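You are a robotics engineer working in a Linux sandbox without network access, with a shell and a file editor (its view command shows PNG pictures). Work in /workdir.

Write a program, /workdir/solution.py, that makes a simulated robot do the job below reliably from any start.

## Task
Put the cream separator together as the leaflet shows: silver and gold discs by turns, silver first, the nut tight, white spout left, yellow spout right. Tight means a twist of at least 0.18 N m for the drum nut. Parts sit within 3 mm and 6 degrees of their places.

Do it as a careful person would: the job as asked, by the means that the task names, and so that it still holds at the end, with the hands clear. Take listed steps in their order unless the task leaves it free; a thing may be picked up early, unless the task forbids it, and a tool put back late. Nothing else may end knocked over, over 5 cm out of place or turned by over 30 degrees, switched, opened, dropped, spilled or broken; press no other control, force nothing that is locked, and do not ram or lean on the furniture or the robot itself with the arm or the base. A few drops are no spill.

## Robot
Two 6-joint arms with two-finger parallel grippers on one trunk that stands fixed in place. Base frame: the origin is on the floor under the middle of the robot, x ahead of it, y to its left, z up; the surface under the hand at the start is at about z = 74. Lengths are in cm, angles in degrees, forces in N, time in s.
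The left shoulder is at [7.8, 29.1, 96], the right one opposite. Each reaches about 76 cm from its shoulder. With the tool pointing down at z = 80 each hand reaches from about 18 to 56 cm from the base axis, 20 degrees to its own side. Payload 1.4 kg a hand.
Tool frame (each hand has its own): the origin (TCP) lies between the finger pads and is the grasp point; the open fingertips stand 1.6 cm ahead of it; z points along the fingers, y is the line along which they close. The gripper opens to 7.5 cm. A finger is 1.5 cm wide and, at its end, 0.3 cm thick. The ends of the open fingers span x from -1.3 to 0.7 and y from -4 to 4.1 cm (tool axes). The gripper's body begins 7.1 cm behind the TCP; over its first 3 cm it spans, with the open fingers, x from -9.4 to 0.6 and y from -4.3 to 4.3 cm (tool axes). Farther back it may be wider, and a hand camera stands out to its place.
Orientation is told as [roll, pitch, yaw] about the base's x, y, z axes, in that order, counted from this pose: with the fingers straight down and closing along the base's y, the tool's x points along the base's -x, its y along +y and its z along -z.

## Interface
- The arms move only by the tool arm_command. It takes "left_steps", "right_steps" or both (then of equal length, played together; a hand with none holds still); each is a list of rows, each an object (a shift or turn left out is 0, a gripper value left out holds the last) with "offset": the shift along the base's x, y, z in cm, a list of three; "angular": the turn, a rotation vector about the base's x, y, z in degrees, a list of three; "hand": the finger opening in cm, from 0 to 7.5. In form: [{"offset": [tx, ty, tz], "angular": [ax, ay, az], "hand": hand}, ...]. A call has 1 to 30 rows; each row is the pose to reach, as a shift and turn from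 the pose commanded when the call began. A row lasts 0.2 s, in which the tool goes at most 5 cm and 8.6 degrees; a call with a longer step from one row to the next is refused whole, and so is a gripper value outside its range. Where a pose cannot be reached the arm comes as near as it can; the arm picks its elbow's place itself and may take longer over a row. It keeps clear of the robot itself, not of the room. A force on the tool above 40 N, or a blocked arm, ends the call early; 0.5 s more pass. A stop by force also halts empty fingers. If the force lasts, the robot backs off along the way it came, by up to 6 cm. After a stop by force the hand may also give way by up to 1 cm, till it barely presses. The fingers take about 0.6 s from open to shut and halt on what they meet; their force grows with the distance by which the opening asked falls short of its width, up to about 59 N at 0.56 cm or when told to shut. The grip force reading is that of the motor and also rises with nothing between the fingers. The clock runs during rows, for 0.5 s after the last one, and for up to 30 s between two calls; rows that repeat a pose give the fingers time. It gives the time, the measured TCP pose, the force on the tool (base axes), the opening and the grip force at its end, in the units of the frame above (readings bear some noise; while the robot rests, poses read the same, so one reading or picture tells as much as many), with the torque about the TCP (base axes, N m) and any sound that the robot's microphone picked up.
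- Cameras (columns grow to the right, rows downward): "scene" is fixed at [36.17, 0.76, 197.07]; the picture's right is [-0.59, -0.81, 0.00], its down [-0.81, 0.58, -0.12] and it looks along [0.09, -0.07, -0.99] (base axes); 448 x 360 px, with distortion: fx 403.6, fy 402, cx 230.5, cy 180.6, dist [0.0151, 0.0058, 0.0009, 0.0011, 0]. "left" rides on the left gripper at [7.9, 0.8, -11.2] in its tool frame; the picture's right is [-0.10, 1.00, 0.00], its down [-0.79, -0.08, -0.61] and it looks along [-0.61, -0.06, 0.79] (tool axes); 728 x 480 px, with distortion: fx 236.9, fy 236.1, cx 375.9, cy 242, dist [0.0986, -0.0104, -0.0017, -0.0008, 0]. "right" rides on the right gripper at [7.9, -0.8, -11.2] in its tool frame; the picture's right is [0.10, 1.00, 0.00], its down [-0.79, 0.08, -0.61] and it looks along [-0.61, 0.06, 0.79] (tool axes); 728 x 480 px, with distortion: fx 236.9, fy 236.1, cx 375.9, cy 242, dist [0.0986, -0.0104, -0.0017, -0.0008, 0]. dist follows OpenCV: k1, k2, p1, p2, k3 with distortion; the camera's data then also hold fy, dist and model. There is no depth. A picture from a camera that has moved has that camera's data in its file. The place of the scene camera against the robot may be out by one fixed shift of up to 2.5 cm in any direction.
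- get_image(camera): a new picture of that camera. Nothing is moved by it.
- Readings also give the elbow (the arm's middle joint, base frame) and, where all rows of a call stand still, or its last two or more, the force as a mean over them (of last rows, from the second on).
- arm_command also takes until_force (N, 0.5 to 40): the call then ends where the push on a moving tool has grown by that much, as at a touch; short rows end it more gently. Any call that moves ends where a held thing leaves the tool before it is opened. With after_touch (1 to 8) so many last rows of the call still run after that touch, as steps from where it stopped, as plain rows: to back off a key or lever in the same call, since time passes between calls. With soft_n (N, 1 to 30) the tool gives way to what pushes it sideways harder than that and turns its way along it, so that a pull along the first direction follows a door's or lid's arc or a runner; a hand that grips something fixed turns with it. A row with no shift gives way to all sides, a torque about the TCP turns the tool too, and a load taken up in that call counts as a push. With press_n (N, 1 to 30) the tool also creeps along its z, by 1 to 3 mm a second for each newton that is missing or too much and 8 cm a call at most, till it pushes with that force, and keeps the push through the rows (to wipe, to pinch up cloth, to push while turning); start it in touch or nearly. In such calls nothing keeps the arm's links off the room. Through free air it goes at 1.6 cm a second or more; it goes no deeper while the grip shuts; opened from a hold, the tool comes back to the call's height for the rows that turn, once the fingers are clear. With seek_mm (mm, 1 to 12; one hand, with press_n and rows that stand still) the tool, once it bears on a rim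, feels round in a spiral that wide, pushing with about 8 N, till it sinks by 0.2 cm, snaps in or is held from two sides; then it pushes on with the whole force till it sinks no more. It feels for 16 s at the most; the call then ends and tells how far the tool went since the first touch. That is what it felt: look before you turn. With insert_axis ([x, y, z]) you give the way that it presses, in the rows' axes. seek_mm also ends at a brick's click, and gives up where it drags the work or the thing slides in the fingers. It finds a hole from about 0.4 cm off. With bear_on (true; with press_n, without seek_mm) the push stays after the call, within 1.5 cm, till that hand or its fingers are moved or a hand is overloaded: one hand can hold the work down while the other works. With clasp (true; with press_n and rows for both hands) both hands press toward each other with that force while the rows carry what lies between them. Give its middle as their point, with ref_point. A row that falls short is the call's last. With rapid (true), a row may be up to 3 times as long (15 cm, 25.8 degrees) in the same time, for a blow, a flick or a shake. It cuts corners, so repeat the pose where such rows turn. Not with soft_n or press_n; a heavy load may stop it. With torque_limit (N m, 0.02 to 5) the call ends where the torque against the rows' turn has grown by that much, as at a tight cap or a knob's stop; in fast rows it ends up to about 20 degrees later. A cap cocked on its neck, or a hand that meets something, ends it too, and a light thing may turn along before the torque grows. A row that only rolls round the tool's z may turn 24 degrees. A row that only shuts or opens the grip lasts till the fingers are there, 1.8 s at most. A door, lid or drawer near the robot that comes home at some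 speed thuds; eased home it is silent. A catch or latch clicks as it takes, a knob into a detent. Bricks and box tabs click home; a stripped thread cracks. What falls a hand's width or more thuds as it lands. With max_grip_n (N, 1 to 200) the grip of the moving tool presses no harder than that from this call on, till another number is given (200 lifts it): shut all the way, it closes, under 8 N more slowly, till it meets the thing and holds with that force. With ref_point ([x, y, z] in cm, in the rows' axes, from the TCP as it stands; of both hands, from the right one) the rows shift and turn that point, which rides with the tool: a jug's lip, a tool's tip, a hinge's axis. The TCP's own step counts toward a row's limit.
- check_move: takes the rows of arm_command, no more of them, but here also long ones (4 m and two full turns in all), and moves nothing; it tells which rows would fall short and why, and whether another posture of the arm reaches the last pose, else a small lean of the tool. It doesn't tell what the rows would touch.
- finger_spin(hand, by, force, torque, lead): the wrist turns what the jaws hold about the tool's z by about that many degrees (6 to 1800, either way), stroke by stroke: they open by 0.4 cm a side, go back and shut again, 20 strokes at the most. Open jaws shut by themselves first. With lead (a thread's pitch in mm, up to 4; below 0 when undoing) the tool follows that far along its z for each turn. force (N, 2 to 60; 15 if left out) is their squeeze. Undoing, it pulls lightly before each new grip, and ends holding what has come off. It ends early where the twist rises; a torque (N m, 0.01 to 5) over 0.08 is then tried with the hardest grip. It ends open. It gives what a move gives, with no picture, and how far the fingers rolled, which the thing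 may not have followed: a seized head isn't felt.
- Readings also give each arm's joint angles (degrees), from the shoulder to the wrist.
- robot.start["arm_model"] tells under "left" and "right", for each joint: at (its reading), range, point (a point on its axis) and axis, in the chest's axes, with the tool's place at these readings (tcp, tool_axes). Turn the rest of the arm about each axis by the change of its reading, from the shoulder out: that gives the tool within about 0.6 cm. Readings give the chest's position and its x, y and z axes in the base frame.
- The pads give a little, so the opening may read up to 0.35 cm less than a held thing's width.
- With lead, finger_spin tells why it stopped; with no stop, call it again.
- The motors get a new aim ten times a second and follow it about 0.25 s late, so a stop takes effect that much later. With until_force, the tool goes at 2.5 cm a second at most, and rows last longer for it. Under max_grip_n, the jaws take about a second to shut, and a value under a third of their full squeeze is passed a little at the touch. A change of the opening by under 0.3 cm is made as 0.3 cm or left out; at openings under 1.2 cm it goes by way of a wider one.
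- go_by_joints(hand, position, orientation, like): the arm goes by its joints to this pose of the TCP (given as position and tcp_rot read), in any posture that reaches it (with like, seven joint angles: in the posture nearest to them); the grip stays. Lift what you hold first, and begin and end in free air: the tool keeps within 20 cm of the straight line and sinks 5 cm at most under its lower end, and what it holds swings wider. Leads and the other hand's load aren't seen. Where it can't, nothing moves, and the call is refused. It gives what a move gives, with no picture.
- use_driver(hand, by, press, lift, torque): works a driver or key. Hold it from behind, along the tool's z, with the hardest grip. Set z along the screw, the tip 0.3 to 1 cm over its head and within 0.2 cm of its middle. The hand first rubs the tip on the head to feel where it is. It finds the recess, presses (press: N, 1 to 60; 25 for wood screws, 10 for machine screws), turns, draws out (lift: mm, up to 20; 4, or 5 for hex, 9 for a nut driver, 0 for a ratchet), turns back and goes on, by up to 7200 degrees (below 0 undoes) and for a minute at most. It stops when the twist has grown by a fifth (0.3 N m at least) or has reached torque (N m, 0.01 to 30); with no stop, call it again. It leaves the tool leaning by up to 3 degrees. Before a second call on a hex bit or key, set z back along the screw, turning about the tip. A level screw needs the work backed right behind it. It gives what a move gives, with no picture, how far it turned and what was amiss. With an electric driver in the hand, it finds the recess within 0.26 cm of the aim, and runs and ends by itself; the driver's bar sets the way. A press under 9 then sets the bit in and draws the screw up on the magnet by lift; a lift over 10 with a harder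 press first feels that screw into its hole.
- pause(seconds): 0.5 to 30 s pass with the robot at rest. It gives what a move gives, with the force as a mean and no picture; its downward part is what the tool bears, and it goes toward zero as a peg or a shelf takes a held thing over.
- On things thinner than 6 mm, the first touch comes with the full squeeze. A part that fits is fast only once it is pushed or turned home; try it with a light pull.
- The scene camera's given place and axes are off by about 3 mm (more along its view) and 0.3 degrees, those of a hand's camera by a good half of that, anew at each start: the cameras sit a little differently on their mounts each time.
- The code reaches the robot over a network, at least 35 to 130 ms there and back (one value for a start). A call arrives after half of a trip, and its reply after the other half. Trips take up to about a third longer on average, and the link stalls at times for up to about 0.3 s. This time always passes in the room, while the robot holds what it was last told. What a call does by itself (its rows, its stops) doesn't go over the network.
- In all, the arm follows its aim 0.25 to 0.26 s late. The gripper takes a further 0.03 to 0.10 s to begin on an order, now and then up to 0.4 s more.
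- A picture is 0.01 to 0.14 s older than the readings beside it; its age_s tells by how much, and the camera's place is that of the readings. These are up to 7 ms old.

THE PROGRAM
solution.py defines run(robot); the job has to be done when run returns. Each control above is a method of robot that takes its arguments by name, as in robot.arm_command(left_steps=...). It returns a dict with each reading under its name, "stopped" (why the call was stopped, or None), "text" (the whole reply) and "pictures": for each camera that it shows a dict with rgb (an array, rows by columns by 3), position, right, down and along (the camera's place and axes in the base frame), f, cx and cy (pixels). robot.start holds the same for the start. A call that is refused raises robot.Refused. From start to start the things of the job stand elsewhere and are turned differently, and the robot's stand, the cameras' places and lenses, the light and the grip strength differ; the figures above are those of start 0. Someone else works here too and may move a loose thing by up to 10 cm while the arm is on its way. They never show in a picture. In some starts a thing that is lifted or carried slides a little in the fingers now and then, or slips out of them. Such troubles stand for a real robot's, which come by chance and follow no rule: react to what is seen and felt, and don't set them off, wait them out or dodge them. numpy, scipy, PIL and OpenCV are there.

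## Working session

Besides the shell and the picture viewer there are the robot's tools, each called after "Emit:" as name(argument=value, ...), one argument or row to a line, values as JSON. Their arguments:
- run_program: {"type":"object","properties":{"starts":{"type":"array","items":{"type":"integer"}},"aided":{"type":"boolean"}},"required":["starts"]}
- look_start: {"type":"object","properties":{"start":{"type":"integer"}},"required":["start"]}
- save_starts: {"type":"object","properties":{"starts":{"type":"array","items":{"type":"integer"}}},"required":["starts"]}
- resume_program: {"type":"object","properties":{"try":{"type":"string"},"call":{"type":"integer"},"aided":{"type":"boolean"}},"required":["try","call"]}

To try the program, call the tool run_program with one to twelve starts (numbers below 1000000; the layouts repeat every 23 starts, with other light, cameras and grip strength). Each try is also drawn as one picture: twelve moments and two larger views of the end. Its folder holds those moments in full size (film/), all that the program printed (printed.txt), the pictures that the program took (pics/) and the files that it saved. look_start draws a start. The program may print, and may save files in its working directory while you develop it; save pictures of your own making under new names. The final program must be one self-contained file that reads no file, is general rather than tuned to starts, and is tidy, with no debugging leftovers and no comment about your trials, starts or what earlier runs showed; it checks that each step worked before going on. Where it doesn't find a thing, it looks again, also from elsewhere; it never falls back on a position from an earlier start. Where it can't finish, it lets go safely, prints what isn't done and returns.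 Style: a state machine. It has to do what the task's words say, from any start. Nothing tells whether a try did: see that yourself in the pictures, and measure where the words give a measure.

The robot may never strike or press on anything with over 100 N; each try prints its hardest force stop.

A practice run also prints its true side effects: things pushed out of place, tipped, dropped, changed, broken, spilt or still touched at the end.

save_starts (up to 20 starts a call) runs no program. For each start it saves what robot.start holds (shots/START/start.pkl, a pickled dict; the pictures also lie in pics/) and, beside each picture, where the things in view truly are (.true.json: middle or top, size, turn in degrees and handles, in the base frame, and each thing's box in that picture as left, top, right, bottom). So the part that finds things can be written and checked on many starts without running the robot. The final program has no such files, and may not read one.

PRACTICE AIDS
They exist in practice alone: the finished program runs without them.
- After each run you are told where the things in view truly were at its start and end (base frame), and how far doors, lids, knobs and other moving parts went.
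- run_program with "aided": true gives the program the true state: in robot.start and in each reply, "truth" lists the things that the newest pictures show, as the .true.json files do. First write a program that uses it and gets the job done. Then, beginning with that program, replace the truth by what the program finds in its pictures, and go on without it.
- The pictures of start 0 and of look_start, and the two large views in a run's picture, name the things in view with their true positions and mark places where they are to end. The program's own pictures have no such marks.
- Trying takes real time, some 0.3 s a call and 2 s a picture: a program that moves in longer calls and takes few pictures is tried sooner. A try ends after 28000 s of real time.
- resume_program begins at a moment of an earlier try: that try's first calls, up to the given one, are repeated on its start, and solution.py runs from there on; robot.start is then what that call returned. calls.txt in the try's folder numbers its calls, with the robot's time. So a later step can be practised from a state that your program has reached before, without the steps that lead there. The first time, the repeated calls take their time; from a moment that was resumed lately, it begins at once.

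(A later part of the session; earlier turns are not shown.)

```bash
cd /workdir; cat src/20_parts.py src/30_arm.py
```

```text
# ---------------------------------------------------------------- the parts

TABLE, TRAY = 74.0, 74.8
WORK_AREA = ((20.0, 82.0), (-72.0, 62.0))

# Colours are ranges of log(red / green), log(blue / green) and log(brightness).
SILVER = ((-0.25, 0.14), (-0.22, 0.25), (-0.9, 2))
STEEL = ((-0.25, 0.17), (-0.27, 0.25), (-1.7, 2))
GOLD = ((0.0, 0.55), (-9, -0.7), (-2, 2))
BRASS = ((0.0, 0.55), (-9, -0.62), (-1.6, 2))
BLUE = ((-9, -0.25), (0.2, 9), (-2.2, 2))
GREEN = ((-9, -0.12), (-0.9, 0.05), (-2.2, 2))
RED = ((0.6, 9), (-9, 0.2), (-1.4, 2))
MAROON = ((0.5, 9), (-9, 0.2), (-3.5, -0.7))
BLACK = ((-0.5, 0.4), (-1.2, 0.5), (-9, -1.9))


def spout(top):
    """The lines and the rod of a level trough that points along x."""
    lines = [((5.9, y, top), (13.4, y, top), 1.0) for y in (-1.1, -0.85, 0.85, 1.1)]
    lines += [((5.9, y, top - 1.6), (13.4, y, top - 1.6), 0.3) for y in (-1.1, 1.1)]
    return dict(lines=lines, rods=[((7.0, 0, top - 0.8), (12.8, 0, top - 0.8), 1.3, 0)])


def label_lines():
    """The border of the label on the stand, which faces away from the crank."""
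    low, high = ([r * level(180 + a) + z * UP for a in np.linspace(-34.5, 34.5, 7)] for r, z in ((5.17, 3.85), (4.91, 6.45)))
    border = low + high[::-1] + low[:1]
    return [(a, b, 2.0 if a[2] != b[2] else 0.5) for a, b in zip(border, border[1:])]


def foot_marks():
    return [(spin(a) @ (2.55, y, 0.97), spin(a) @ (3.35, y, 0.97), 2.0) for a in (0, 90, 180, 270) for y in (-0.1, 0.1)]


DISC = [(0.85, 1.5, 0), (1.2, 1.5, 0), (2.6, 0, 0), (2.81, 0, .5), (2.81, 0.2, 1), (1.28, 1.7, 1), (0.85, 1.7, 1)]
SHAPES = {
    "stand": Shape([(0, 0, 0), (7.6, 0, 1), (7.6, 1.0, .5), (7.05, 1.5, .5), (5.35, 1.5, .2), (4.7, 8.0, .1), (5.5, 9.4, .3),
                    (5.5, 11.5, .7), (5.3, 11.8, .3), (5.07, 11.8, 1), (5.07, 10.0, .2), (0, 10.0, 0)], MAROON, label_lines(),
                   [((4.9, 0, 6), (8.4, 0, 6), 0.55, 1), ((8.6, 0, 6), (8.6, -6.3, 6), 0.55, 0.5),
                    ((9.0, -6.3, 6), (13.4, -6.3, 6), 0.8, 1)]),
    "foot": Shape([(0, 0, 0), (3.42, 0, .5), (3.42, 0.96, 1), (2.46, 0.96, .7), (1.26, 2.08, .5), (0.8, 2.08, .3),
                   (0.8, 7.95, .5), (0.6, 8.15, 0), (0.6, 9.5, .3), (0.48, 9.7, 1), (0, 9.7, 0)], STEEL, foot_marks(), period=90.0),
    "silver": Shape(DISC, SILVER),
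    "gold": Shape(DISC, GOLD),
    "neck": Shape([(0.85, 1.5, 0), (1.2, 1.5, 0), (2.6, 0, 0), (2.85, 0, .5), (2.85, 0.15, 1), (1.3, 1.57, .3),
                   (1.3, 2.8, 1), (0.85, 2.8, 1)], BLUE),
    "hood": Shape([(0.84, 6.2, 0), (3.05, 4.3, 0), (3.05, 0, 0), (3.31, 0, .5), (3.31, 4.47, 1), (1.8, 6.04, .5),
                   (1.8, 7.2, 1), (0.84, 7.2, 1)], STEEL),
    "nut": Shape([(0.6, 0, 0), (1.5, 0, .5), (1.5, 1.4, 1), (0.6, 1.4, 1)], BRASS),
    "white": Shape([(3.55, 0.75, .7), (5.55, 0.75, 0), (5.55, 0, 0), (5.88, 0.3, 1), (5.88, 5.3, .7), (5.7, 5.6, .5),
                    (5.5, 5.25, 1), (5.5, 1.0, .3), (3.95, 1.0, 0), (3.95, 2.45, .7), (3.76, 2.66, .3), (3.56, 2.41, .7)],
                   SILVER, **spout(2.3)),
    "yellow": Shape([(2.4, 0.6, .7), (5.1, 0.6, 0), (5.1, 0, 0), (5.45, 0, 0), (5.45, 0.55, 0), (5.87, 0.55, 1), (5.87, 4.45, .7),
                     (5.67, 4.65, .5), (5.51, 4.37, 1), (5.51, 0.9, .3), (2.4, 0.9, 1)], GOLD, **spout(2.4)),
    "chamber": Shape([(0, 0.7, 0), (5.1, 0.7, 0), (5.1, 0, 0), (5.45, 0, 0), (5.45, 0.75, 0), (5.85, 0.75, 1), (5.85, 3.97, 1),
                      (5.52, 3.97, 1), (5.52, 1.1, .3), (3.15, 1.1, .2), (3.15, 1.79, .7), (2.91, 1.79, .7), (2.91, 1.1, .3),
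                      (0, 1.1, 0)], GREEN),
    "float": Shape([(0, 0, 0), (2.64, 0, 1), (2.64, 1.0, .7), (2.44, 1.26, .5), (0.8, 1.26, .2), (0.8, 2.45, .4),
                    (0.66, 2.74, .5), (0, 2.74, 0)], RED),
    "bowl": Shape([(0.65, 0.6, 0), (5.1, 0.6, 0), (5.1, 0, 0), (5.45, 0, .3), (5.45, 0.9, .3), (8.1, 4.0, .7), (8.1, 8.7, 1),
                   (7.85, 8.7, 1), (7.85, 4.1, .5), (5.2, 1.2, .3), (1.2, 1.2, 0), (1.2, 3.6, 1), (0.65, 3.6, 1)], STEEL),
    "plug": Shape([(0, 0, 0), (0.59, 0, 0), (0.59, 8.57, 0), (1.2, 8.57, 1), (1.2, 10.35, .5), (1.0, 10.5, .7), (0, 10.5, 0)], BLACK),
}
COUNTS = dict.fromkeys(SHAPES, 1) | {"silver": 5, "gold": 4}
REST = dict.fromkeys(SHAPES, TRAY) | {"stand": TABLE, "silver": TRAY + 1.3, "gold": TRAY + 1.3}
WEIGHTS = {}    # N
PEG = Shape([(0, -1.3, 0), (0.8, -1.3, 0), (0.8, 1.6, 0), (0, 1.6, 0)])
HOLDERS = {"silver": PEG, "gold": PEG, "plug": Shape([(0, -0.3, 0), (1.4, -0.3, 0), (1.4, 1.8, 0), (0, 1.8, 0)])}

# How a part is pinched: the pinch's distance from the axis, the height of the fingertips, the height at which the
# fingers are centred on it, the width between the pads, the opening on the way there, and the squeeze.
Pinch = namedtuple("Pinch", "offset tip level width opening force")
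PINCHES = {
    "stand": Pinch(5.29, 10.15, 11.7, 0.45, 3.0, 200),
    "foot": Pinch(0, 5.0, 6.5, 1.6, 4.5, 200),
    "silver": Pinch(0, -0.7, 0.1, 5.6, 7.5, 25),
    "gold": Pinch(0, -0.7, 0.1, 5.6, 7.5, 25),
    "neck": Pinch(0, 1.7, 2.5, 2.6, 5.0, 30),
    "hood": Pinch(0, 1.8, 3.2, 6.6, 7.5, 40),
    "nut": Pinch(0, 0.3, 1.0, 3.0, 5.0, 40),
    "white": Pinch(5.69, 3.3, 5.3, 0.4, 2.4, 200),
    "yellow": Pinch(5.69, 2.4, 4.4, 0.4, 2.6, 200),
    "chamber": Pinch(5.69, 1.9, 3.9, 0.35, 2.6, 200),
    "float": Pinch(0, 1.5, 2.2, 1.6, 4.0, 30),
    "bowl": Pinch(7.98, 5.8, 8.4, 0.25, 3.0, 200),
    "plug": Pinch(0, 8.5, 9.6, 2.4, 5.0, 40),
}

# The leaflet's steps. Heights are over the table: where the part sits, below which it is threaded on or in, and how far
# over its seat it is let go. The turn is from the crank's direction; the bases are the parts that it is lined up with.
Step = namedtuple("Step", "kind seat entry drop turn bases")
STEPS = [Step("foot", 10.0, 11.8, 0, 0, ("stand",))]
STEPS += [Step(("silver", "gold")[i % 2], 11.05 + 0.4 * i, 19.7, 1.2, None, ("stand", "foot")) for i in range(9)]
STEPS += [Step("neck", 14.65, 19.7, 0, None, ("stand", "foot")),
          Step("hood", 11.0, 19.7, 0, None, ("stand", "foot", "neck")),
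          Step("nut", 19.4, 19.7, 0, None, ("hood", "foot")),
          Step("white", 11.0, 19.7, 0, 90, ("stand", "hood", "nut")),
          Step("yellow", 15.9, 19.7, 0, -90, ("stand", "white", "nut")),
          Step("chamber", 19.75, 20.5, 0, None, ("stand", "white", "yellow")),
          Step("float", 20.85, 23.7, 0, None, ("yellow", "chamber")),
          Step("bowl", 22.85, 23.7, 0, None, ("yellow", "chamber")),
          Step("plug", 23.3, 26.3, 0, None, ("bowl",))]


# ---------------------------------------------------------------- the arms

STIFFNESS = np.degrees([5, 5, 5, 0.5, 0.27, 0.17])    # N m per radian
PLAY = np.radians([0.03, 0.27, 0.14, 0.6, 0.5, 0.55])    # how far friction keeps each joint behind its command
MARGINS = np.radians([[5, 5], [5, 5], [20, 5], [3, 3], [12, 12], [4, 4]])
FINGER_LINES = [[(0.49, 4.12, 1.53), (0.54, 4.53, -1.02), (0.54, 5.69, -3.82)],
                [(-0.56, 3.81, 1.63), (-2.17, 3.89, 0.24), (-3.76, 4.06, -1.12)]]
FINGERS = Shape([(0, 0, 0), (0.01, 0, 0), (0, 0.01, 0)], lines=[
    (np.multiply(a, (1, side, 1)), np.multiply(b, (1, side, 1)), 1.0)
    for line in FINGER_LINES for a, b in zip(line, line[1:]) for side in (-1, 1)])
# Balls (x, z, radius) that make up a finger, and (x, y, z, radius) for the rest of the hand, in tool axes.
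FINGER_BALLS = np.array([(0.55, 1.45, .15), (-0.3, 1.45, .15), (0.5, 0.5, .25), (-1.3, 0.5, .25), (0.3, -0.7, .4), (-1.3, -0.7, .4),
                         (-2.7, -0.8, .4), (0, -2.2, .65), (-2, -2.2, .65), (-4.1, -2.3, .65), (-0.3, -4, 1), (-2.4, -4, 1),
                         (-4.5, -4, 1), (-6.6, -4.3, 1), (-0.5, -6, 1.2), (-3, -6, 1.2), (-5.6, -6, 1.2), (-8.4, -5.4, 1.2)])
HAND_BALLS = np.array([(x, y, -8.6, 1.7) for x in (-1, -4.4, -7.8) for y in (-3.3, 0, 3.3)]
                      + [(-4.4, 0, -12, 3.3), (-4.4, 0, -16.7, 3.6), (1.5, 0, -12.2, 0.9), (4, 0, -12.2, 0.9),
                         (6.2, 0, -12.2, 1.1), (8.6, 0, -12.1, 2.3)])


def placed(balls, pose):
    return np.c_[pose(balls[:, :3]), balls[:, 3]]


def turn_between(a, b, axis):
    """The angle about an axis from one vector to another."""
    return np.arctan2(axis @ cross(a, b), a @ b - (a @ axis) * (b @ axis))


class Arm:
    """One arm: its kinematics, how the true hand differs from the readings, and its motions."""

    def __init__(self, robot, hand):
        self.robot, self.hand = robot, hand
        self.side = 1 if hand == "left" else -1
        start, model = robot.start, robot.start["arm_model"][hand]
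        chest = Pose(start["chest position"], squared_up(start["chest axes"]))
        used = [i for i, (low, high) in enumerate(model["range"]) if high > low]
        self.home = np.radians(model["at"])[used]
        self.limits = np.radians(model["range"])[used] + MARGINS * [1, -1]
        self.points = chest(np.array(model["point"])[used])
        self.axes = unit(np.array(model["axis"])[used]) @ chest.R.T
        self.home_tool = chest * Pose(model["tcp"], squared_up(model["tool_axes"]))
        self.wrist = self.points[5] + self.axes[5] * ((self.points[4] - self.points[5]) @ self.axes[5])
        self.offsets, self.flex, self.shift = np.zeros(6), np.zeros(6), np.zeros(3)
        self.q = self.sent = self.joints(self.read_pose(start))
        self.adrift = False     # whether the commanded pose is in doubt
        self.opening, self.force = start[hand + "_grip_width"], np.zeros(3)
        self.lens = View(start["pictures"][hand], hand, 7.5)
        self.mount = self.read_pose(start).inverse() * self.lens.pose
        self.lens.pose = Pose()
        self.load = self.hold = None    # the thing in the hand, and its pose in tool axes

    # ---- kinematics

    def chain(self, q):
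        """The tool's pose, and each joint's point and axis, at some joint angles."""
        moved, points, axes = Pose(), [], []
        for point, axis, angle in zip(self.points, self.axes, q - self.home):
            points.append(moved(point))
            axes.append(moved.R @ axis)
            R = turn(axis * angle)
            moved = moved * Pose(point - R @ point, R)
        return moved * self.home_tool, np.array(points), np.array(axes)

    def joints(self, pose):
        """The joint angles that give a tool pose, or None beyond the arm's length."""
        (p1, p2, p3, p4, _, _), (a1, a2, _, _, a5, a6) = self.points, self.axes
        motion = pose * self.home_tool.inverse()
        d1 = turn_between(self.wrist - p1, motion(self.wrist) - p1, a1)
        back = turn(-a1 * d1)
        R = back @ motion.R
        sense = np.sign(a2 @ cross(a5, a6))
        d5 = np.arcsin(np.clip(sense * a2 @ R @ a6, -1, 1)) - np.arcsin(sense * a2 @ a6)
        pitch = turn_between(turn(a5 * d5) @ a6, R @ a6, a2)
        d6 = turn_between(a5, (turn(a2 * pitch) @ turn(a5 * d5)).T @ R @ a5, a6)
        reach = back @ (motion(self.wrist) - p1) + p1 - turn(a2 * pitch) @ (self.wrist - p4) - p2
        upper, fore = p3 - p2, p4 - p3
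        bend = (reach @ reach - upper @ upper - fore @ fore) / (2 * np.sqrt((upper @ upper) * (fore @ fore)))
        if abs(bend) > 1:
            return None
        bent = turn_between(upper, fore, a2)
        d3 = np.sign(bent) * np.arccos(bend) - bent
        d2 = turn_between(upper + turn(a2 * d3) @ fore, reach, a2)
        return wrap(self.home + [d1, d2, d3, pitch - d2 - d3, d5, d6], 2 * np.pi)

    def weight_torques(self, q):
        """About how hard the arm's own weight turns each joint (N m)."""
        tool, points, axes = self.chain(q)
        masses = ((1, 10, (points[1] + points[2]) / 2), (2, 8, (points[2] + points[3]) / 2), (3, 5, points[4]),
                  (5, 8, tool((-4.4, 0, -9))))
        return sum((np.arange(6) <= last) * np.cross(points - centre, axes)[:, 2] * -weight / 100 for last, weight, centre in masses)

    def true_chain(self, q):
        """The same as it truly lies at some readings."""
        tool, points, axes = self.chain(q + self.offsets + self.flex * self.weight_torques(q))
        return tool.shifted(self.shift), points + self.shift, axes

    def pose_at(self, q):
        return self.true_chain(q)[0]

    @property
    def pose(self):
        return self.pose_at(self.q)

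    def solve(self, pose, slack=0.0):
        """The readings at which the tool truly has a pose, or None if it can't get there."""
        true = self.joints(pose.shifted(-self.shift))
        if true is None:
            return None
        q = true - self.offsets
        q = q - self.flex * self.weight_torques(q)
        return q if self.room(q) > -slack else None

    def room(self, q):
        """Degrees to the nearest joint limit."""
        return np.degrees(min((q - self.limits[:, 0]).min(), (self.limits[:, 1] - q).min()))

    def outward(self, point):
        return heading(np.asarray(point) - self.points[0])

    def balls(self, q, opening=None, loaded=True):
        """Centres and radii of balls that cover the fingers, the hand, the forearm and the load."""
        tool, points, _ = self.true_chain(q)
        x, z, r = FINGER_BALLS.T
        half = (self.opening if opening is None else opening) / 2
        hand = [np.c_[x, side * (half + r), z, r] for side in (-1, 1)] + [HAND_BALLS + [0, 0, 0, 0.5]]
        if loaded and self.load:
            hand.append(placed(self.load.shape.balls, self.hold))
        links = np.vstack([np.linspace(points[2], points[3], 5), points[4]])
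        return np.vstack([placed(np.vstack(hand), tool), np.c_[links, np.full(6, 4.0)]])

    # ---- motion

    def read_pose(self, reply):
        R = Rotation.from_euler("xyz", reply[self.hand + "_tcp_rot"], degrees=True).as_matrix()
        return Pose(reply[self.hand + "_position"], R @ TOOL_DOWN)

    def read(self, reply):
        """Takes in a reply. Returns why its call ended short, or None."""
        self.q = self.joints(self.read_pose(reply))
        self.opening = reply[self.hand + "_grip_width"]
        self.force = np.array(reply[self.hand + "_ft_force"])
        stopped = reply.get("stopped") or next((key for key in reply if "out of reach" in key), None)
        if stopped:
            self.sent, self.adrift = self.q, True
        return stopped

    def take_up(self):
        """In free air: gives the pose outright, so that it is known again from where the rows count."""
        pose = self.chain(self.q)[0]
        angles = Rotation.from_matrix(pose.R @ TOOL_DOWN).as_euler("xyz", degrees=True)
        self.sent, self.adrift = self.q, False
        self.read(self.robot.go_by_joints(hand=self.hand, position=pose.p.tolist(), orientation=angles.tolist(),
                                          like=np.insert(np.degrees(self.q), 2, 0).tolist()))

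    def send(self, path, opening=None, hold=0, **options):
        """Plays a path of commanded joint angles. Returns why it was stopped, or None."""
        path = list(path) + [path[-1]] * hold
        for first in range(0, len(path), 30):
            origin, rows = self.chain(self.sent)[0], []
            for q in path[first:first + 30]:
                pose = self.chain(q)[0]
                rows.append({"offset": (pose.p - origin.p).tolist(), "angular": np.degrees(turn_vector(pose.R @ origin.R.T)).tolist()})
                if opening is not None:
                    rows[-1]["hand"] = float(opening)
            reply = self.robot.arm_command(**{self.hand + "_steps": rows}, **options)
            self.sent = path[first:first + 30][-1]
            if stopped := self.read(reply):
                return stopped
        return None

    def steps(self, a, b, stride):
        """Joint angles from a (left out) to b, so close that the tool goes a stride (cm) at most in each step."""
        poses = [self.chain(q)[0] for q in np.linspace(a, b, 2 + int(abs(b - a).max() / 0.15))]
        longest = max(max(np.linalg.norm(p.p - o.p), np.degrees(np.linalg.norm(turn_vector(p.R @ o.R.T))) / 2)
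                      for p, o in zip(poses, poses[1:]))
        return list(np.linspace(a, b, int(np.ceil((len(poses) - 1) * longest / stride + 1e-6)) + 1)[1:])

    def follow(self, goals, stride=3.0, pull=np.zeros(6), **options):
        """Goes through some readings. The commands lead by each joint's friction, and by its give under the load and
        under a pull (N and N cm)."""
        path, at = [self.sent], self.q
        for goal in goals:
            tool, points, axes = self.chain(goal)
            torques = np.c_[np.cross(axes, tool.p - points), axes] @ pull
            if self.load:
                torques += np.cross(axes, (tool * self.hold)(self.load.shape.middle) - points)[:, 2] * WEIGHTS.get(self.load.kind, 0)
            lead = PLAY * np.clip((goal - at) / np.radians(0.15), -1, 1) + torques / 100 / STIFFNESS
            for q in self.steps(at, goal, stride):
                path += self.steps(path[-1], q + lead, 4.0)
            at = goal
        return self.send(path[1:], **options)

    def line(self, pose, start=None):
        """Readings along the straight way to a pose."""
        start = start or self.pose
        size = max(np.linalg.norm(pose.p - start.p) / 2.5, np.degrees(np.linalg.norm(turn_vector(pose.R @ start.R.T))) / 8)
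        goals = [self.solve(start.toward(pose, share), 2.5) for share in np.linspace(0, 1, int(size) + 2)[1:]]
        if any(q is None for q in goals):
            raise Trouble(f"the {self.hand} arm can't reach {np.round(pose.p, 1)}")
        return goals

    def glide(self, pose, stride=1.0, **options):
        return self.follow(self.line(pose), stride, **options)

    def move(self, pose, stride=1.0, **options):
        """Goes straight to a pose, where nothing ought to stop it."""
        stopped = self.glide(pose, stride, **options)
        if stopped:
            raise Trouble(f"the {self.hand} arm was stopped: {stopped}")

    def settle(self, pose, tolerance=0.15, point=(0, 0, 0)):
        """Goes to a pose in free air, and again until a point in tool axes has got there."""
        for _ in range(3):
            self.move(pose, hold=1)
            if np.linalg.norm((self.pose(point) - pose(point)) * [1, 1, 0.5]) < tolerance:
                return

    def grip(self, opening, force=200):
        self.send([self.sent], opening, hold=1, max_grip_n=force)

    def look(self):
        """A picture, with the camera placed as well as the arm knows it."""
        view = View(self.robot.get_image(camera=self.hand)["pictures"][self.hand], self.hand, self.opening)
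        view.arm, view.q, view.pose = self, self.q, self.pose * self.mount
        return view

    def find_fingers(self, views):
        """Sets the camera's place on the hand from the open fingers in some pictures."""
        blend = copy.copy(views[0])
        blend.tone = np.percentile([np.minimum(v.tone, 0.6) for v in views], 70, axis=0).astype(np.float32)
        blend.free, blend.pose = np.ones_like(blend.free), self.mount
        fit = Fit(blend, [(FINGERS, Pose())], Pose(), spread(0.25, 0.25, 0.05, 0.05), turned=True, blurs=(4, 3, 2, 1.3, 1, 1))
        if fit.match > 0.5:
            self.mount = fit.pose.inverse() * self.mount
        return fit
```

```bash
cd /workdir; cat src/40_survey.py
```

```text
# ---------------------------------------------------------------- finding the parts, and calibrating the arms on them

class Thing:
    """A part and where it is believed to be."""

    def __init__(self, kind, pose):
        self.kind, self.shape, self.pose = kind, SHAPES[kind], pose
        self.sightings = []

    @property
    def body(self):
        return self.shape, self.pose

    def overlaps(self, shape, pose):
        """Whether another body would stand in the same place."""
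        return np.linalg.norm((pose(shape.middle) - self.pose(self.shape.middle))[:2]) < 0.8 * (shape.radius + self.shape.radius)


class Sighting:
    """A part's pose as one picture shows it, kept in the camera's frame."""

    def __init__(self, kind, fit):
        self.kind, self.view = kind, fit.view
        self.local = fit.view.pose.inverse() * fit.pose
        axes = np.kron(np.eye(2), fit.view.pose.R)
        self.information = axes.T @ fit.information @ axes
        self.worth = (fit.match - 0.35) * np.sqrt(fit.weight)

    @property
    def pose(self):
        return self.view.pose * self.local


def hiders_of(view, pose, things):
    """The bodies that may stand between the camera and a place."""
    sight = pose.p - view.pose.p
    near = []
    for thing in things:
        to = thing.pose(thing.shape.middle) - view.pose.p
        nearest = to - sight * np.clip(to @ sight / (sight @ sight), 0, 1)
        if np.linalg.norm(nearest) < thing.shape.radius + thing.shape.height / 2 + 5:
            near.append(thing.body)
    return near


def convincing(fit, shape, least=0.45, beyond_doubt=1.0):
    colour = fit.view.share(shape.colour, fit.pose(shape.skin(60)))[0]
    return fit.match > least and fit.weight > 12 and fit.shown > 0.4 and (colour > 0.3 or fit.match > beyond_doubt)


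def detect(view, kind, known, rough=False, rests=None, area=WORK_AREA):
    """Sightings of one kind of part in a picture, apart from the places of known things."""
    shape, found = SHAPES[kind], []
    for rest in rests or [Pose(UP * REST[kind])]:
        peaks = colour_peaks(view, shape, rest, area, 40)
        peaks = [p for p in peaks if not any(t.overlaps(shape, p) for t in known)]
        for guess in peaks[:COUNTS[kind] + (2 if rough else 6)]:
            hiders = hiders_of(view, guess, known)
            guess, score = align(view, shape, guess, 0.7 + 0.15 * shape.radius, 2.5 if rough else 1.0, hiders)
            if score < 0.1:
                continue
            fits = [Fit(view, [(shape, Pose())], guess, spread(1.5, 1.5, 6), hiders, blurs=blurs)
                    for blurs in ((2, 1.3, 0.9, 0.8), (5, 3.5, 2.5, 1.8, 1.3, 0.9, 0.8))]
            fit = max(fits, key=lambda f: f.match)
            if convincing(fit, shape) and abs(fit.pose.p[2] - rest.p[2]) < (3.5 if rough else 1.5):
                found.append(Sighting(kind, fit))
    return found


def gather(sightings, known=(), reach=4.0):
    """Groups sightings into things; of those that claim one place or exceed their number, the best seen stay."""
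    groups = []
    for s in sorted(sightings, key=lambda s: -s.worth):
        near = [t for t in groups if t.kind == s.kind and np.linalg.norm(t.pose.p - s.pose.p) < reach]
        if not near:
            near = [Thing(s.kind, s.pose)]
            groups += near
        if all(other.view is not s.view for other in near[0].sightings):
            near[0].sightings.append(s)
    things = list(known)
    for t in sorted(groups, key=lambda t: -sum(s.worth for s in t.sightings)):
        if sum(o.kind == t.kind for o in things) < COUNTS[t.kind] and not any(o.overlaps(*t.body) for o in things):
            things.append(t)
    return things[len(known):]


# How far each may be off: the joints' zeros, their flex, the arm's base, and the camera's place and turn on the hand.
ARM_DOUBT = np.r_[np.radians([0.4, 0.7, 0.9, 3, 1.5, 2]), np.radians([1e-3, 0.1, 0.15, 0.4, 1e-3, 1e-3]), [1.5] * 3,
                  [0.03] * 3, np.radians([0.2] * 3)]
TIP_DOUBT = 0.5
VIEW_DOUBT = np.r_[[0.06] * 3, np.radians([0.12] * 3)]


def error_slopes(arm, q, of_camera):
    """The true pose of the camera or of the tool, and its shift and turn per error of the arm."""
    tool, points, axes = arm.true_chain(q)
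    pose = tool * arm.mount if of_camera else tool
    by_joint = np.vstack([np.cross(axes, pose.p - points).T, axes.T])
    return pose, np.hstack([by_joint, by_joint * arm.weight_torques(q), np.eye(6)[:, :3], of_camera * np.kron(np.eye(2), tool.R)])


def calibrate(arms, views, things, rounds=6):
    """Finds the arms' errors and the things' poses with which all sightings agree."""
    n = len(ARM_DOUBT)
    first_view, first_thing = n * len(arms), n * len(arms) + 6 * len(views)
    columns_of = {arm: n * i + np.arange(n) for i, arm in enumerate(arms)}
    columns_of |= {item: first_view + 6 * i + np.arange(6) for i, item in enumerate(views + things)}
    prior = np.r_[np.tile(ARM_DOUBT, len(arms)), np.tile(VIEW_DOUBT, len(views)), np.full(6 * len(things), 10)] ** -2.0
    x, mounts = np.zeros(len(prior)), {arm: arm.mount for arm in arms}
    for arm in arms:
        x[columns_of[arm][:15]] = np.r_[arm.offsets, arm.flex, arm.shift]

    def add(columns, slope, weight, miss):
        H[np.ix_(columns, columns)] += slope.T @ weight @ slope
        pull[columns] -= slope.T @ weight @ miss

    for step in range(rounds + 1):
        H, pull, slopes = np.diag(prior), -prior * x, {}
        for arm in arms:
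            arm.offsets, arm.flex, arm.shift, shift, twist = np.split(x[columns_of[arm]], [6, 12, 15, 18])
            arm.mount = Pose(mounts[arm].p + shift, turn(twist) @ mounts[arm].R)
            usual = np.mean([view.q for view in views if view.arm is arm], 0)
            tool, slope = error_slopes(arm, usual, False)
            add(columns_of[arm], slope[:3], np.eye(3) / TIP_DOUBT ** 2, tool.p - arm.chain(usual)[0].p)
        for view in views:
            camera, slope = error_slopes(view.arm, view.q, True)
            own = x[columns_of[view]]
            view.pose, slopes[view] = Pose(camera.p + own[:3], turn(own[3:]) @ camera.R), np.hstack([slope, np.eye(6)])
        if step == rounds:
            return
        for thing in things:
            off = np.r_[0, 0, thing.pose.p[2] - REST[thing.kind], cross(UP, thing.pose.axis)]
            strange = (off[2] / 0.15) ** 2 + (off[3:] @ off[3:]) / np.radians(1.5) ** 2
            firm = np.r_[0, 0, 0.06 ** -2, [np.radians(0.5) ** -2] * 3] / (1 + strange * step / 3) ** 2
            add(columns_of[thing], np.eye(6), np.diag(firm), off)
            for s in thing.sightings:
                seen, axes = s.pose, np.kron(np.eye(2), s.view.pose.R)
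                weight = axes @ s.information @ axes.T
                miss = np.r_[thing.pose.p - seen.p, cross(seen.axis, thing.pose.axis)]
                lever = np.block([[np.eye(3), np.cross(seen.p - s.view.pose.p, np.eye(3))], [np.zeros((3, 3)), np.eye(3)]])
                add(np.r_[columns_of[s.view.arm], columns_of[s.view], columns_of[thing]], np.hstack([-lever @ slopes[s.view], np.eye(6)]),
                    weight / (1 + miss @ weight @ miss / (12 if step else 3000)), miss)
        change = np.linalg.solve(H, pull)
        x[:first_thing] += change[:first_thing]
        for thing in things:
            d = change[columns_of[thing]]
            thing.pose = Pose(thing.pose.p + d[:3], turn(d[3:]) @ thing.pose.R)


def refit(view, thing, others, doubt, reach=0.0, turned=False):
    """A known thing fitted anew in a picture, or None where the picture doesn't show it."""
    middle = thing.pose(thing.shape.middle)
    if view.share(thing.shape.colour, thing.pose(thing.shape.skin(30)))[1] < 0.4:
        return None
    hiders = hiders_of(view, thing.pose, [t for t in others if t is not thing])
    guess = align(view, thing.shape, thing.pose, reach, reach, hiders)[0] if reach else thing.pose
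    fit = Fit(view, [(thing.shape, Pose())], guess, doubt, hiders, turned)
    return fit if convincing(fit, thing.shape, 0.4, 0.6) and np.linalg.norm(middle - view.pose.p) < 32 + 4 * thing.shape.radius else None


def fuse(fits):
    """The pose on which the fits in several pictures agree."""
    first = fits[0].pose
    weights = [np.linalg.inv(fit.doubt + spread(0.1, 0.1, 0.2, 0.2)) for fit in fits]
    offs = [np.r_[fit.pose.p - first.p, turn_vector(fit.pose.R @ first.R.T)] for fit in fits]
    step = np.linalg.solve(sum(weights), sum(w @ off for w, off in zip(weights, offs)))
    return Pose(first.p + step[:3], turn(step[3:]) @ first.R)


def find_turn(views, thing, others):
    """Turns a thing about its axis to where its spout, crank or marks show. Returns how clear that is."""
    turns = np.arange(0, thing.shape.period, 3.0)
    scores = sum(turn_scores(view, thing.shape, pose, turns, hiders_of(view, pose, [t for t in others if t is not thing]))
                 for view, pose in views)
    best = turns[scores.argmax()]
    thing.pose = thing.pose * Pose(R=spin(best))
    return scores.max() - scores[abs(wrap(turns - best, thing.shape.period)) > 15].max()


def work_out(arms, views):
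    """All parts that some pictures show; the arms are calibrated on the way."""
    plain = ("gold", "silver", "neck", "hood", "yellow", "chamber", "float", "plug", "stand")
    sightings = [s for view in views for kind in plain for s in detect(view, kind, (), rough=True)]
    for reach in (4.0, 2.0):
        things = gather(sightings, reach=reach)
        calibrate(arms, views, things)
    things = [t for t in things if len(t.sightings) > 1]
    for kind in SHAPES:
        if sum(t.kind == kind for t in things) < COUNTS[kind]:
            things += gather([s for view in views for s in detect(view, kind, things)], things, 2.0)
    for _ in range(2):
        for thing in things:
            fits = [refit(view, thing, things, spread(0.5, 0.5, 2)) for view in views]
            thing.sightings = [Sighting(thing.kind, fit) for fit in fits if fit]
        calibrate(arms, views, things, 4)
    for thing in things:
        if thing.shape.lines and thing.sightings:
            find_turn([(s.view, Pose(s.pose.p, thing.pose.R)) for s in thing.sightings], thing, things)
    return [t for t in things if t.sightings]
```

```bash
cd /workdir; cat src/50_plan.py
```

```text
# ---------------------------------------------------------------- planning grips, ways and viewpoints

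BACK_OFF = 6.0      # how far behind a grip the hand stops to look
LIFT = 2.8          # how far a part is lifted straight up
HOVER = 0.8         # how far over the stack a part is lined up
TILTS = range(0, 56, 5)


def gap(balls, bodies, floor=TRAY):
    """The least distance from some balls to the floor, the robot's trunk and shoulders, and some bodies; exact up to 4 cm."""
    x, y, z, r = balls.T
    trunk = np.hypot(np.maximum(x - 17.2, 0), np.maximum(z - 85.7, 0))
    shoulder = np.hypot(np.maximum(np.hypot(x - 6, abs(y) - 30) - 6, 0), np.maximum(z - 101, 0))
    least = (np.minimum(np.minimum(trunk, shoulder), z - floor) - r).min()
    for shape, pose in bodies:
        near = balls[np.linalg.norm(balls[:, :3] - pose(shape.middle), axis=1) - balls[:, 3] < shape.extent + 4]
        if len(near):
            least = min(least, (shape.distance(pose.inverse()(near[:, :3])) - near[:, 3]).min())
    return least


def backed(tool, distance):
    return tool.shifted(-distance * tool.axis)


def grip_pose(pinch, azimuth, tilt, side):
    """The tool's pose in a part's frame, leaning toward an azimuth, with the wedge of each finger centred on the pinch."""
    t, depth = np.radians(tilt), pinch.level - pinch.tip
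    corner = np.array([1.6 * np.sin(t) - 0.55 * np.cos(t), 0, -1.6 * np.cos(t) - 0.55 * np.sin(t)])
    ahead = (1.1 * np.cos(t) - depth * np.tan(t) + (depth - 1.1 * np.sin(t)) * np.tan(np.radians(42) - t)) / 2
    return Pose(R=spin(azimuth)) * Pose([-ahead, side * pinch.offset, pinch.tip] - corner, tool_axes(0, tilt))


def ease(arm, tools, opening, bodies, floor=TRAY, load=None):
    """How comfortably the arm takes some tool poses: (the least gap, a score), or None if it can't."""
    readings = []
    for tool in tools:
        readings.append(arm.solve(tool))
        if readings[-1] is None:
            return None
    balls = np.vstack([arm.balls(q, opening, False) for q in readings])
    least = gap(balls, bodies, floor)
    room = min(arm.room(q) for q in readings)
    twist = max(abs(np.degrees(q[4]) - 90) + 0.3 * abs(np.degrees(q[5])) for q in readings)
    return least, 4 * min(least, 0.8) + 0.15 * min(room, 10) - 0.02 * twist


def plan_setting(arm, step, hold, axis, bodies):
    """The best turn about the stack's axis for setting a part down that is held so: (score, turn), or None."""
    pinch, options = PINCHES[step.kind], []
    period = SHAPES[step.kind].period
    turns = np.arange(0, 360, 10) if step.turn is None else step.turn + np.arange(0, 360, period)
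    for angle in turns:
        tools = [axis * Pose(UP * height, spin(angle)) * hold.inverse() for height in (step.entry + HOVER, step.seat + step.drop)]
        found = ease(arm, tools + [backed(tools[1], 3)], pinch.width + 1.0, bodies)
        if found and found[0] > 0:
            options.append((found[1], angle))
    return max(options, default=None)


def plan_grip(arm, thing, step, axis, bodies, others):
    """The best grip with which a part can be both taken and set on the stack, as the tool's pose in the part's frame, or None."""
    pinch, options = PINCHES[thing.kind], []
    floor = min(TRAY, thing.pose.p[2] - 0.3 * angle_between(UP, thing.pose.axis))
    for tilt, side in itertools.product(TILTS, (-1, 1) if pinch.offset else (1,)):
        takes = []
        for lean in range(-80, 81, 10):
            grip = grip_pose(pinch, arm.outward(thing.pose.p) + lean - thing.pose.yaw, tilt, side)
            tool = thing.pose * grip
            found = ease(arm, [tool.shifted(LIFT * UP), tool, backed(tool, BACK_OFF / 2), backed(tool, BACK_OFF)], pinch.opening, bodies, floor)
            if found and found[0] > 0.05:
                takes.append((found[1] - abs(tilt - 15) / 40, grip))
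        takes.sort(key=lambda take: -take[0])
        for score, grip in takes[:1 if step.turn is None else None]:
            setting = plan_setting(arm, step, grip.inverse(), axis, others)
            if setting:
                options.append((score + setting[0], grip))
    return max(options, key=lambda option: option[0], default=(0, None))[1]


def plan_way(arm, goal, bodies):
    """Readings that lead to a goal clear of some bodies: straight, or with the arm raised at the shoulder."""
    ends = [gap(arm.balls(q), bodies) for q in (arm.q, goal)]
    best = (-np.inf, None)
    for first, last in sorted(itertools.product(range(0, 41, 8), repeat=2), key=lambda pair: sum(pair) + max(pair)):
        corners = [arm.q, arm.q - np.radians([0, first, 0, 0, 0, 0]), goal - np.radians([0, last, 0, 0, 0, 0]), goal]
        if min(arm.room(q) for q in corners[1:3]) < -2.5:
            continue
        path = [q for a, b in zip(corners, corners[1:]) for q in arm.steps(a, b, 2.0)]
        spare = np.inf
        for i, q in enumerate(path):
            wanted = min(2.5, ends[0] - 0.3 + 0.35 * i, ends[1] - 0.3 + 0.35 * (len(path) - 1 - i))
            spare = min(spare, gap(arm.balls(q), bodies) - wanted)
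            if spare < min(best[0], 0):
                break
        if spare > best[0]:
            best = spare, [b for a, b in zip(corners, corners[1:]) if abs(b - a).max() > 0] or [goal]
        if spare >= 0:
            break
    if best[0] < -1.2:
        raise Trouble(f"no clear way for the {arm.hand} arm")
    return best[1]


def plan_vantage(arm, points, bodies, distance=22.0, swing=0.0, rise=40.0):
    """Readings at which the hand's camera sees some points, from about a given way round and up."""
    middle = np.mean(points, 0)
    grid = np.array(list(itertools.product(range(-45, 46, 15), range(10, 71, 10), (1, 1.2, 1.45), range(-45, 46, 15), range(0, 51, 10))))
    bearing, pitch, far, pan, tilt = grid.T
    a, b = np.radians(arm.outward(middle) + bearing), np.radians(pitch)
    eyes = middle - (far * distance)[:, None] * np.c_[np.cos(a) * np.cos(b), np.sin(a) * np.cos(b), -np.sin(b)]
    axes = Rotation.from_euler("yz", np.c_[-tilt, np.degrees(a) + pan], degrees=True).as_matrix() @ TOOL_DOWN
    pixels = arm.lens.project((points - eyes[:, None]) @ axes @ arm.mount.R)
    score = 8 * arm.lens.sees(pixels).mean(1) - (abs(bearing - swing) + abs(pitch - rise) + 0.4 * abs(pan)) / 30 - 2 * far
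    score -= np.linalg.norm(pixels.clip(0, arm.lens.size).mean(1) - [arm.lens.centre[0], 130], axis=1) / 400
    for i in np.argsort(-score)[:2500]:
        q = arm.solve(Pose(eyes[i] - axes[i] @ arm.mount.p, axes[i]))
        if q is not None and gap(arm.balls(q), bodies) > 3:
            return q
    raise Trouble(f"the {arm.hand} hand finds no place to look from")


class Floor:
    """Where the stand can be: its flange on the bare table, and its crank clear of the parts."""

    ORIGIN, CELL, SIZE = np.array([15.0, -40.0]), 0.5, (140, 150)
    CRANK = np.array([(8.6, 0), (8.6, -3), (8.6, -6.3), (11, -6.3), (13.6, -6.3)])
    PIVOT = 5.6         # a sideways pull at the rim turns the stand about a point this far beyond its axis

    def __init__(self, views, stand):
        self.cells = np.dstack([*(self.ORIGIN[:, None, None] + self.CELL * np.indices(self.SIZE)), np.full(self.SIZE, TABLE + 0.4)])
        tones, back = [], stand.pose.inverse()
        for view in views:
            pixels = view.project(self.cells)
            seen = view.sees(pixels) & (unit(view.pose.p - self.cells)[..., 2] > 0.5)
            seen[seen] = ~stand.shape.hides(back(view.pose.p), back(self.cells[seen]))
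            tones.append(np.ma.array(view.lookup(view.tone, pixels)[..., 0], mask=~seen))
        tone = np.ma.median(np.ma.stack(tones), 0).filled(0)
        away = np.linalg.norm(self.cells - stand.pose.p, axis=2)
        taken = (tone < 0.7 * np.percentile(tone[(away > 8.5) & (away < 13)], 60)) & (away > 8.6)
        taken = cv2.morphologyEx(taken.astype(np.uint8), cv2.MORPH_OPEN, np.ones((4, 4), np.uint8), anchor=(-1, -1))
        self.bare = cv2.distanceTransform(1 - taken, cv2.DIST_L2, 5) * self.CELL - stand.shape.radius
        self.bare[self.cells[..., 0] > max(stand.pose.p[0], 52) + 2] = 0
        demerit = np.hypot(self.cells[..., 0] - 25, self.cells[..., 1] + 9) + 0.8 * np.clip(4 - self.bare, 0, 4)
        self.goal = self.cells.reshape(-1, 3)[np.argmin(demerit + 99 * ((self.bare < 1.2) | (self.cells[..., 0] < 34)))][:2]

    def at(self, image, places):
        return View.lookup(image.astype(np.float32), ((places - self.ORIGIN) / self.CELL)[..., ::-1])

    def room(self, places, yaws):
        """How much the stand has to spare at some places and turns."""
        c, s = np.cos(np.radians(yaws))[..., None], np.sin(np.radians(yaws))[..., None]
        crank = places[..., None, :] + np.stack([c * self.CRANK[:, 0] - s * self.CRANK[:, 1], s * self.CRANK[:, 0] + c * self.CRANK[:, 1]], -1)
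        return np.minimum(self.at(self.bare, places) - 0.8, self.at(self.clear, crank).min(-1) - 2.3)

    def chart(self, bodies):
        """Works out how much swinging leads to the goal from each place and turn, going round some bodies."""
        self.clear = np.min([shape.distance(pose.inverse()(self.cells + 5.6 * UP)) for shape, pose in bodies], 0)
        i, j, k = np.indices((36, 41, 36))
        toll = np.where(self.room(self.goal + np.stack([i - 4, j - 20], -1), 10.0 * k) > 0, 1.0, 6.0)
        self.far = np.full(toll.shape, 999.0)
        self.far[4, 20, 0] = 0
        for _ in range(60):
            for move in itertools.product((-1, 0, 1), repeat=3):
                shift, twist = np.hypot(*move[:2]), 1.2 * abs(move[2])
                self.far = np.minimum(self.far, np.roll(self.far, move, (0, 1, 2)) + toll * (max(shift, twist) + 0.35 * min(shift, twist)))

    def cost(self, places, yaws):
        return map_coordinates(self.far, [*(places - self.goal + (4, 20)).T, yaws / 10], order=1, mode="grid-wrap")

    def strokes(self, pose):
        """Swings by the rim, best first: the azimuth of the grip, and the stand's poses on the way.

        A straight pull at the rim would tip the stand, so each swing draws it only a little toward the grip."""
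        turns = np.r_[-52:-12:4, -12:13:1.5, 16:53:4]
        azimuth, angle, draw = (g.ravel() for g in np.meshgrid(np.arange(0, 360, 10), turns, np.linspace(0, 0.05, 3), indexing="ij"))
        swept = angle[:, None] * np.linspace(0, 1, 13)
        moves = (draw * abs(angle) + 1j * self.PIVOT * np.radians(angle))[:, None] / 12 * np.exp(1j * np.radians(azimuth[:, None] + swept))
        moves[:, 1:], moves[:, 0] = (moves[:, 1:] + moves[:, :-1]) / 2, 0
        places, yaws = pose.p[:2] + np.dstack([moves.real, moves.imag]).cumsum(1), pose.yaw + swept
        room = self.room(places[:, ::2], yaws[:, ::2])
        cost = self.cost(places[:, -1], yaws[:, -1]) + 999 * (room.min(1) < np.minimum(room[:, 0], 0) - 0.05)
        for i in np.argsort(cost)[:np.sum(cost < self.cost(places[:1, 0], yaws[:1, 0])[0] - 0.1)]:
            yield azimuth[i], [Pose([*p, pose.p[2]], spin(yaw)) for p, yaw in zip(places[i], yaws[i])]


def plan_stroke(arms, floor, stand, bodies):
    """The best pull that an arm can make: (arm, grip in the stand's frame, the stand's poses), or None."""
    pinch = PINCHES["stand"]
    for azimuth, poses in floor.strokes(stand.pose):
        options = []
        for arm, side in itertools.product(arms, (-1, 1)):
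            lean = azimuth - 90 * side
            if abs(wrap(lean - arm.outward(stand.pose.p))) > 80:
                continue
            for tilt in range(5, 46, 8):
                grip = grip_pose(pinch, lean - stand.pose.yaw, tilt, side)
                tools = [poses[-1] * grip, poses[0] * grip, poses[6] * grip] + [backed(p * grip, BACK_OFF) for p in (poses[0], poses[-1])]
                found = ease(arm, tools, pinch.opening, bodies)
                if found and found[0] > 1.5 and min(arm.room(arm.solve(tool)) for tool in tools[:3]) > 4:
                    if ease(arm, tools[1:2], pinch.opening, [stand.body])[0] > -0.05:
                        options.append((found[1] - tilt / 15, arm, grip))
        if options:
            return *max(options, key=lambda option: option[0])[1:], poses
    return None
```

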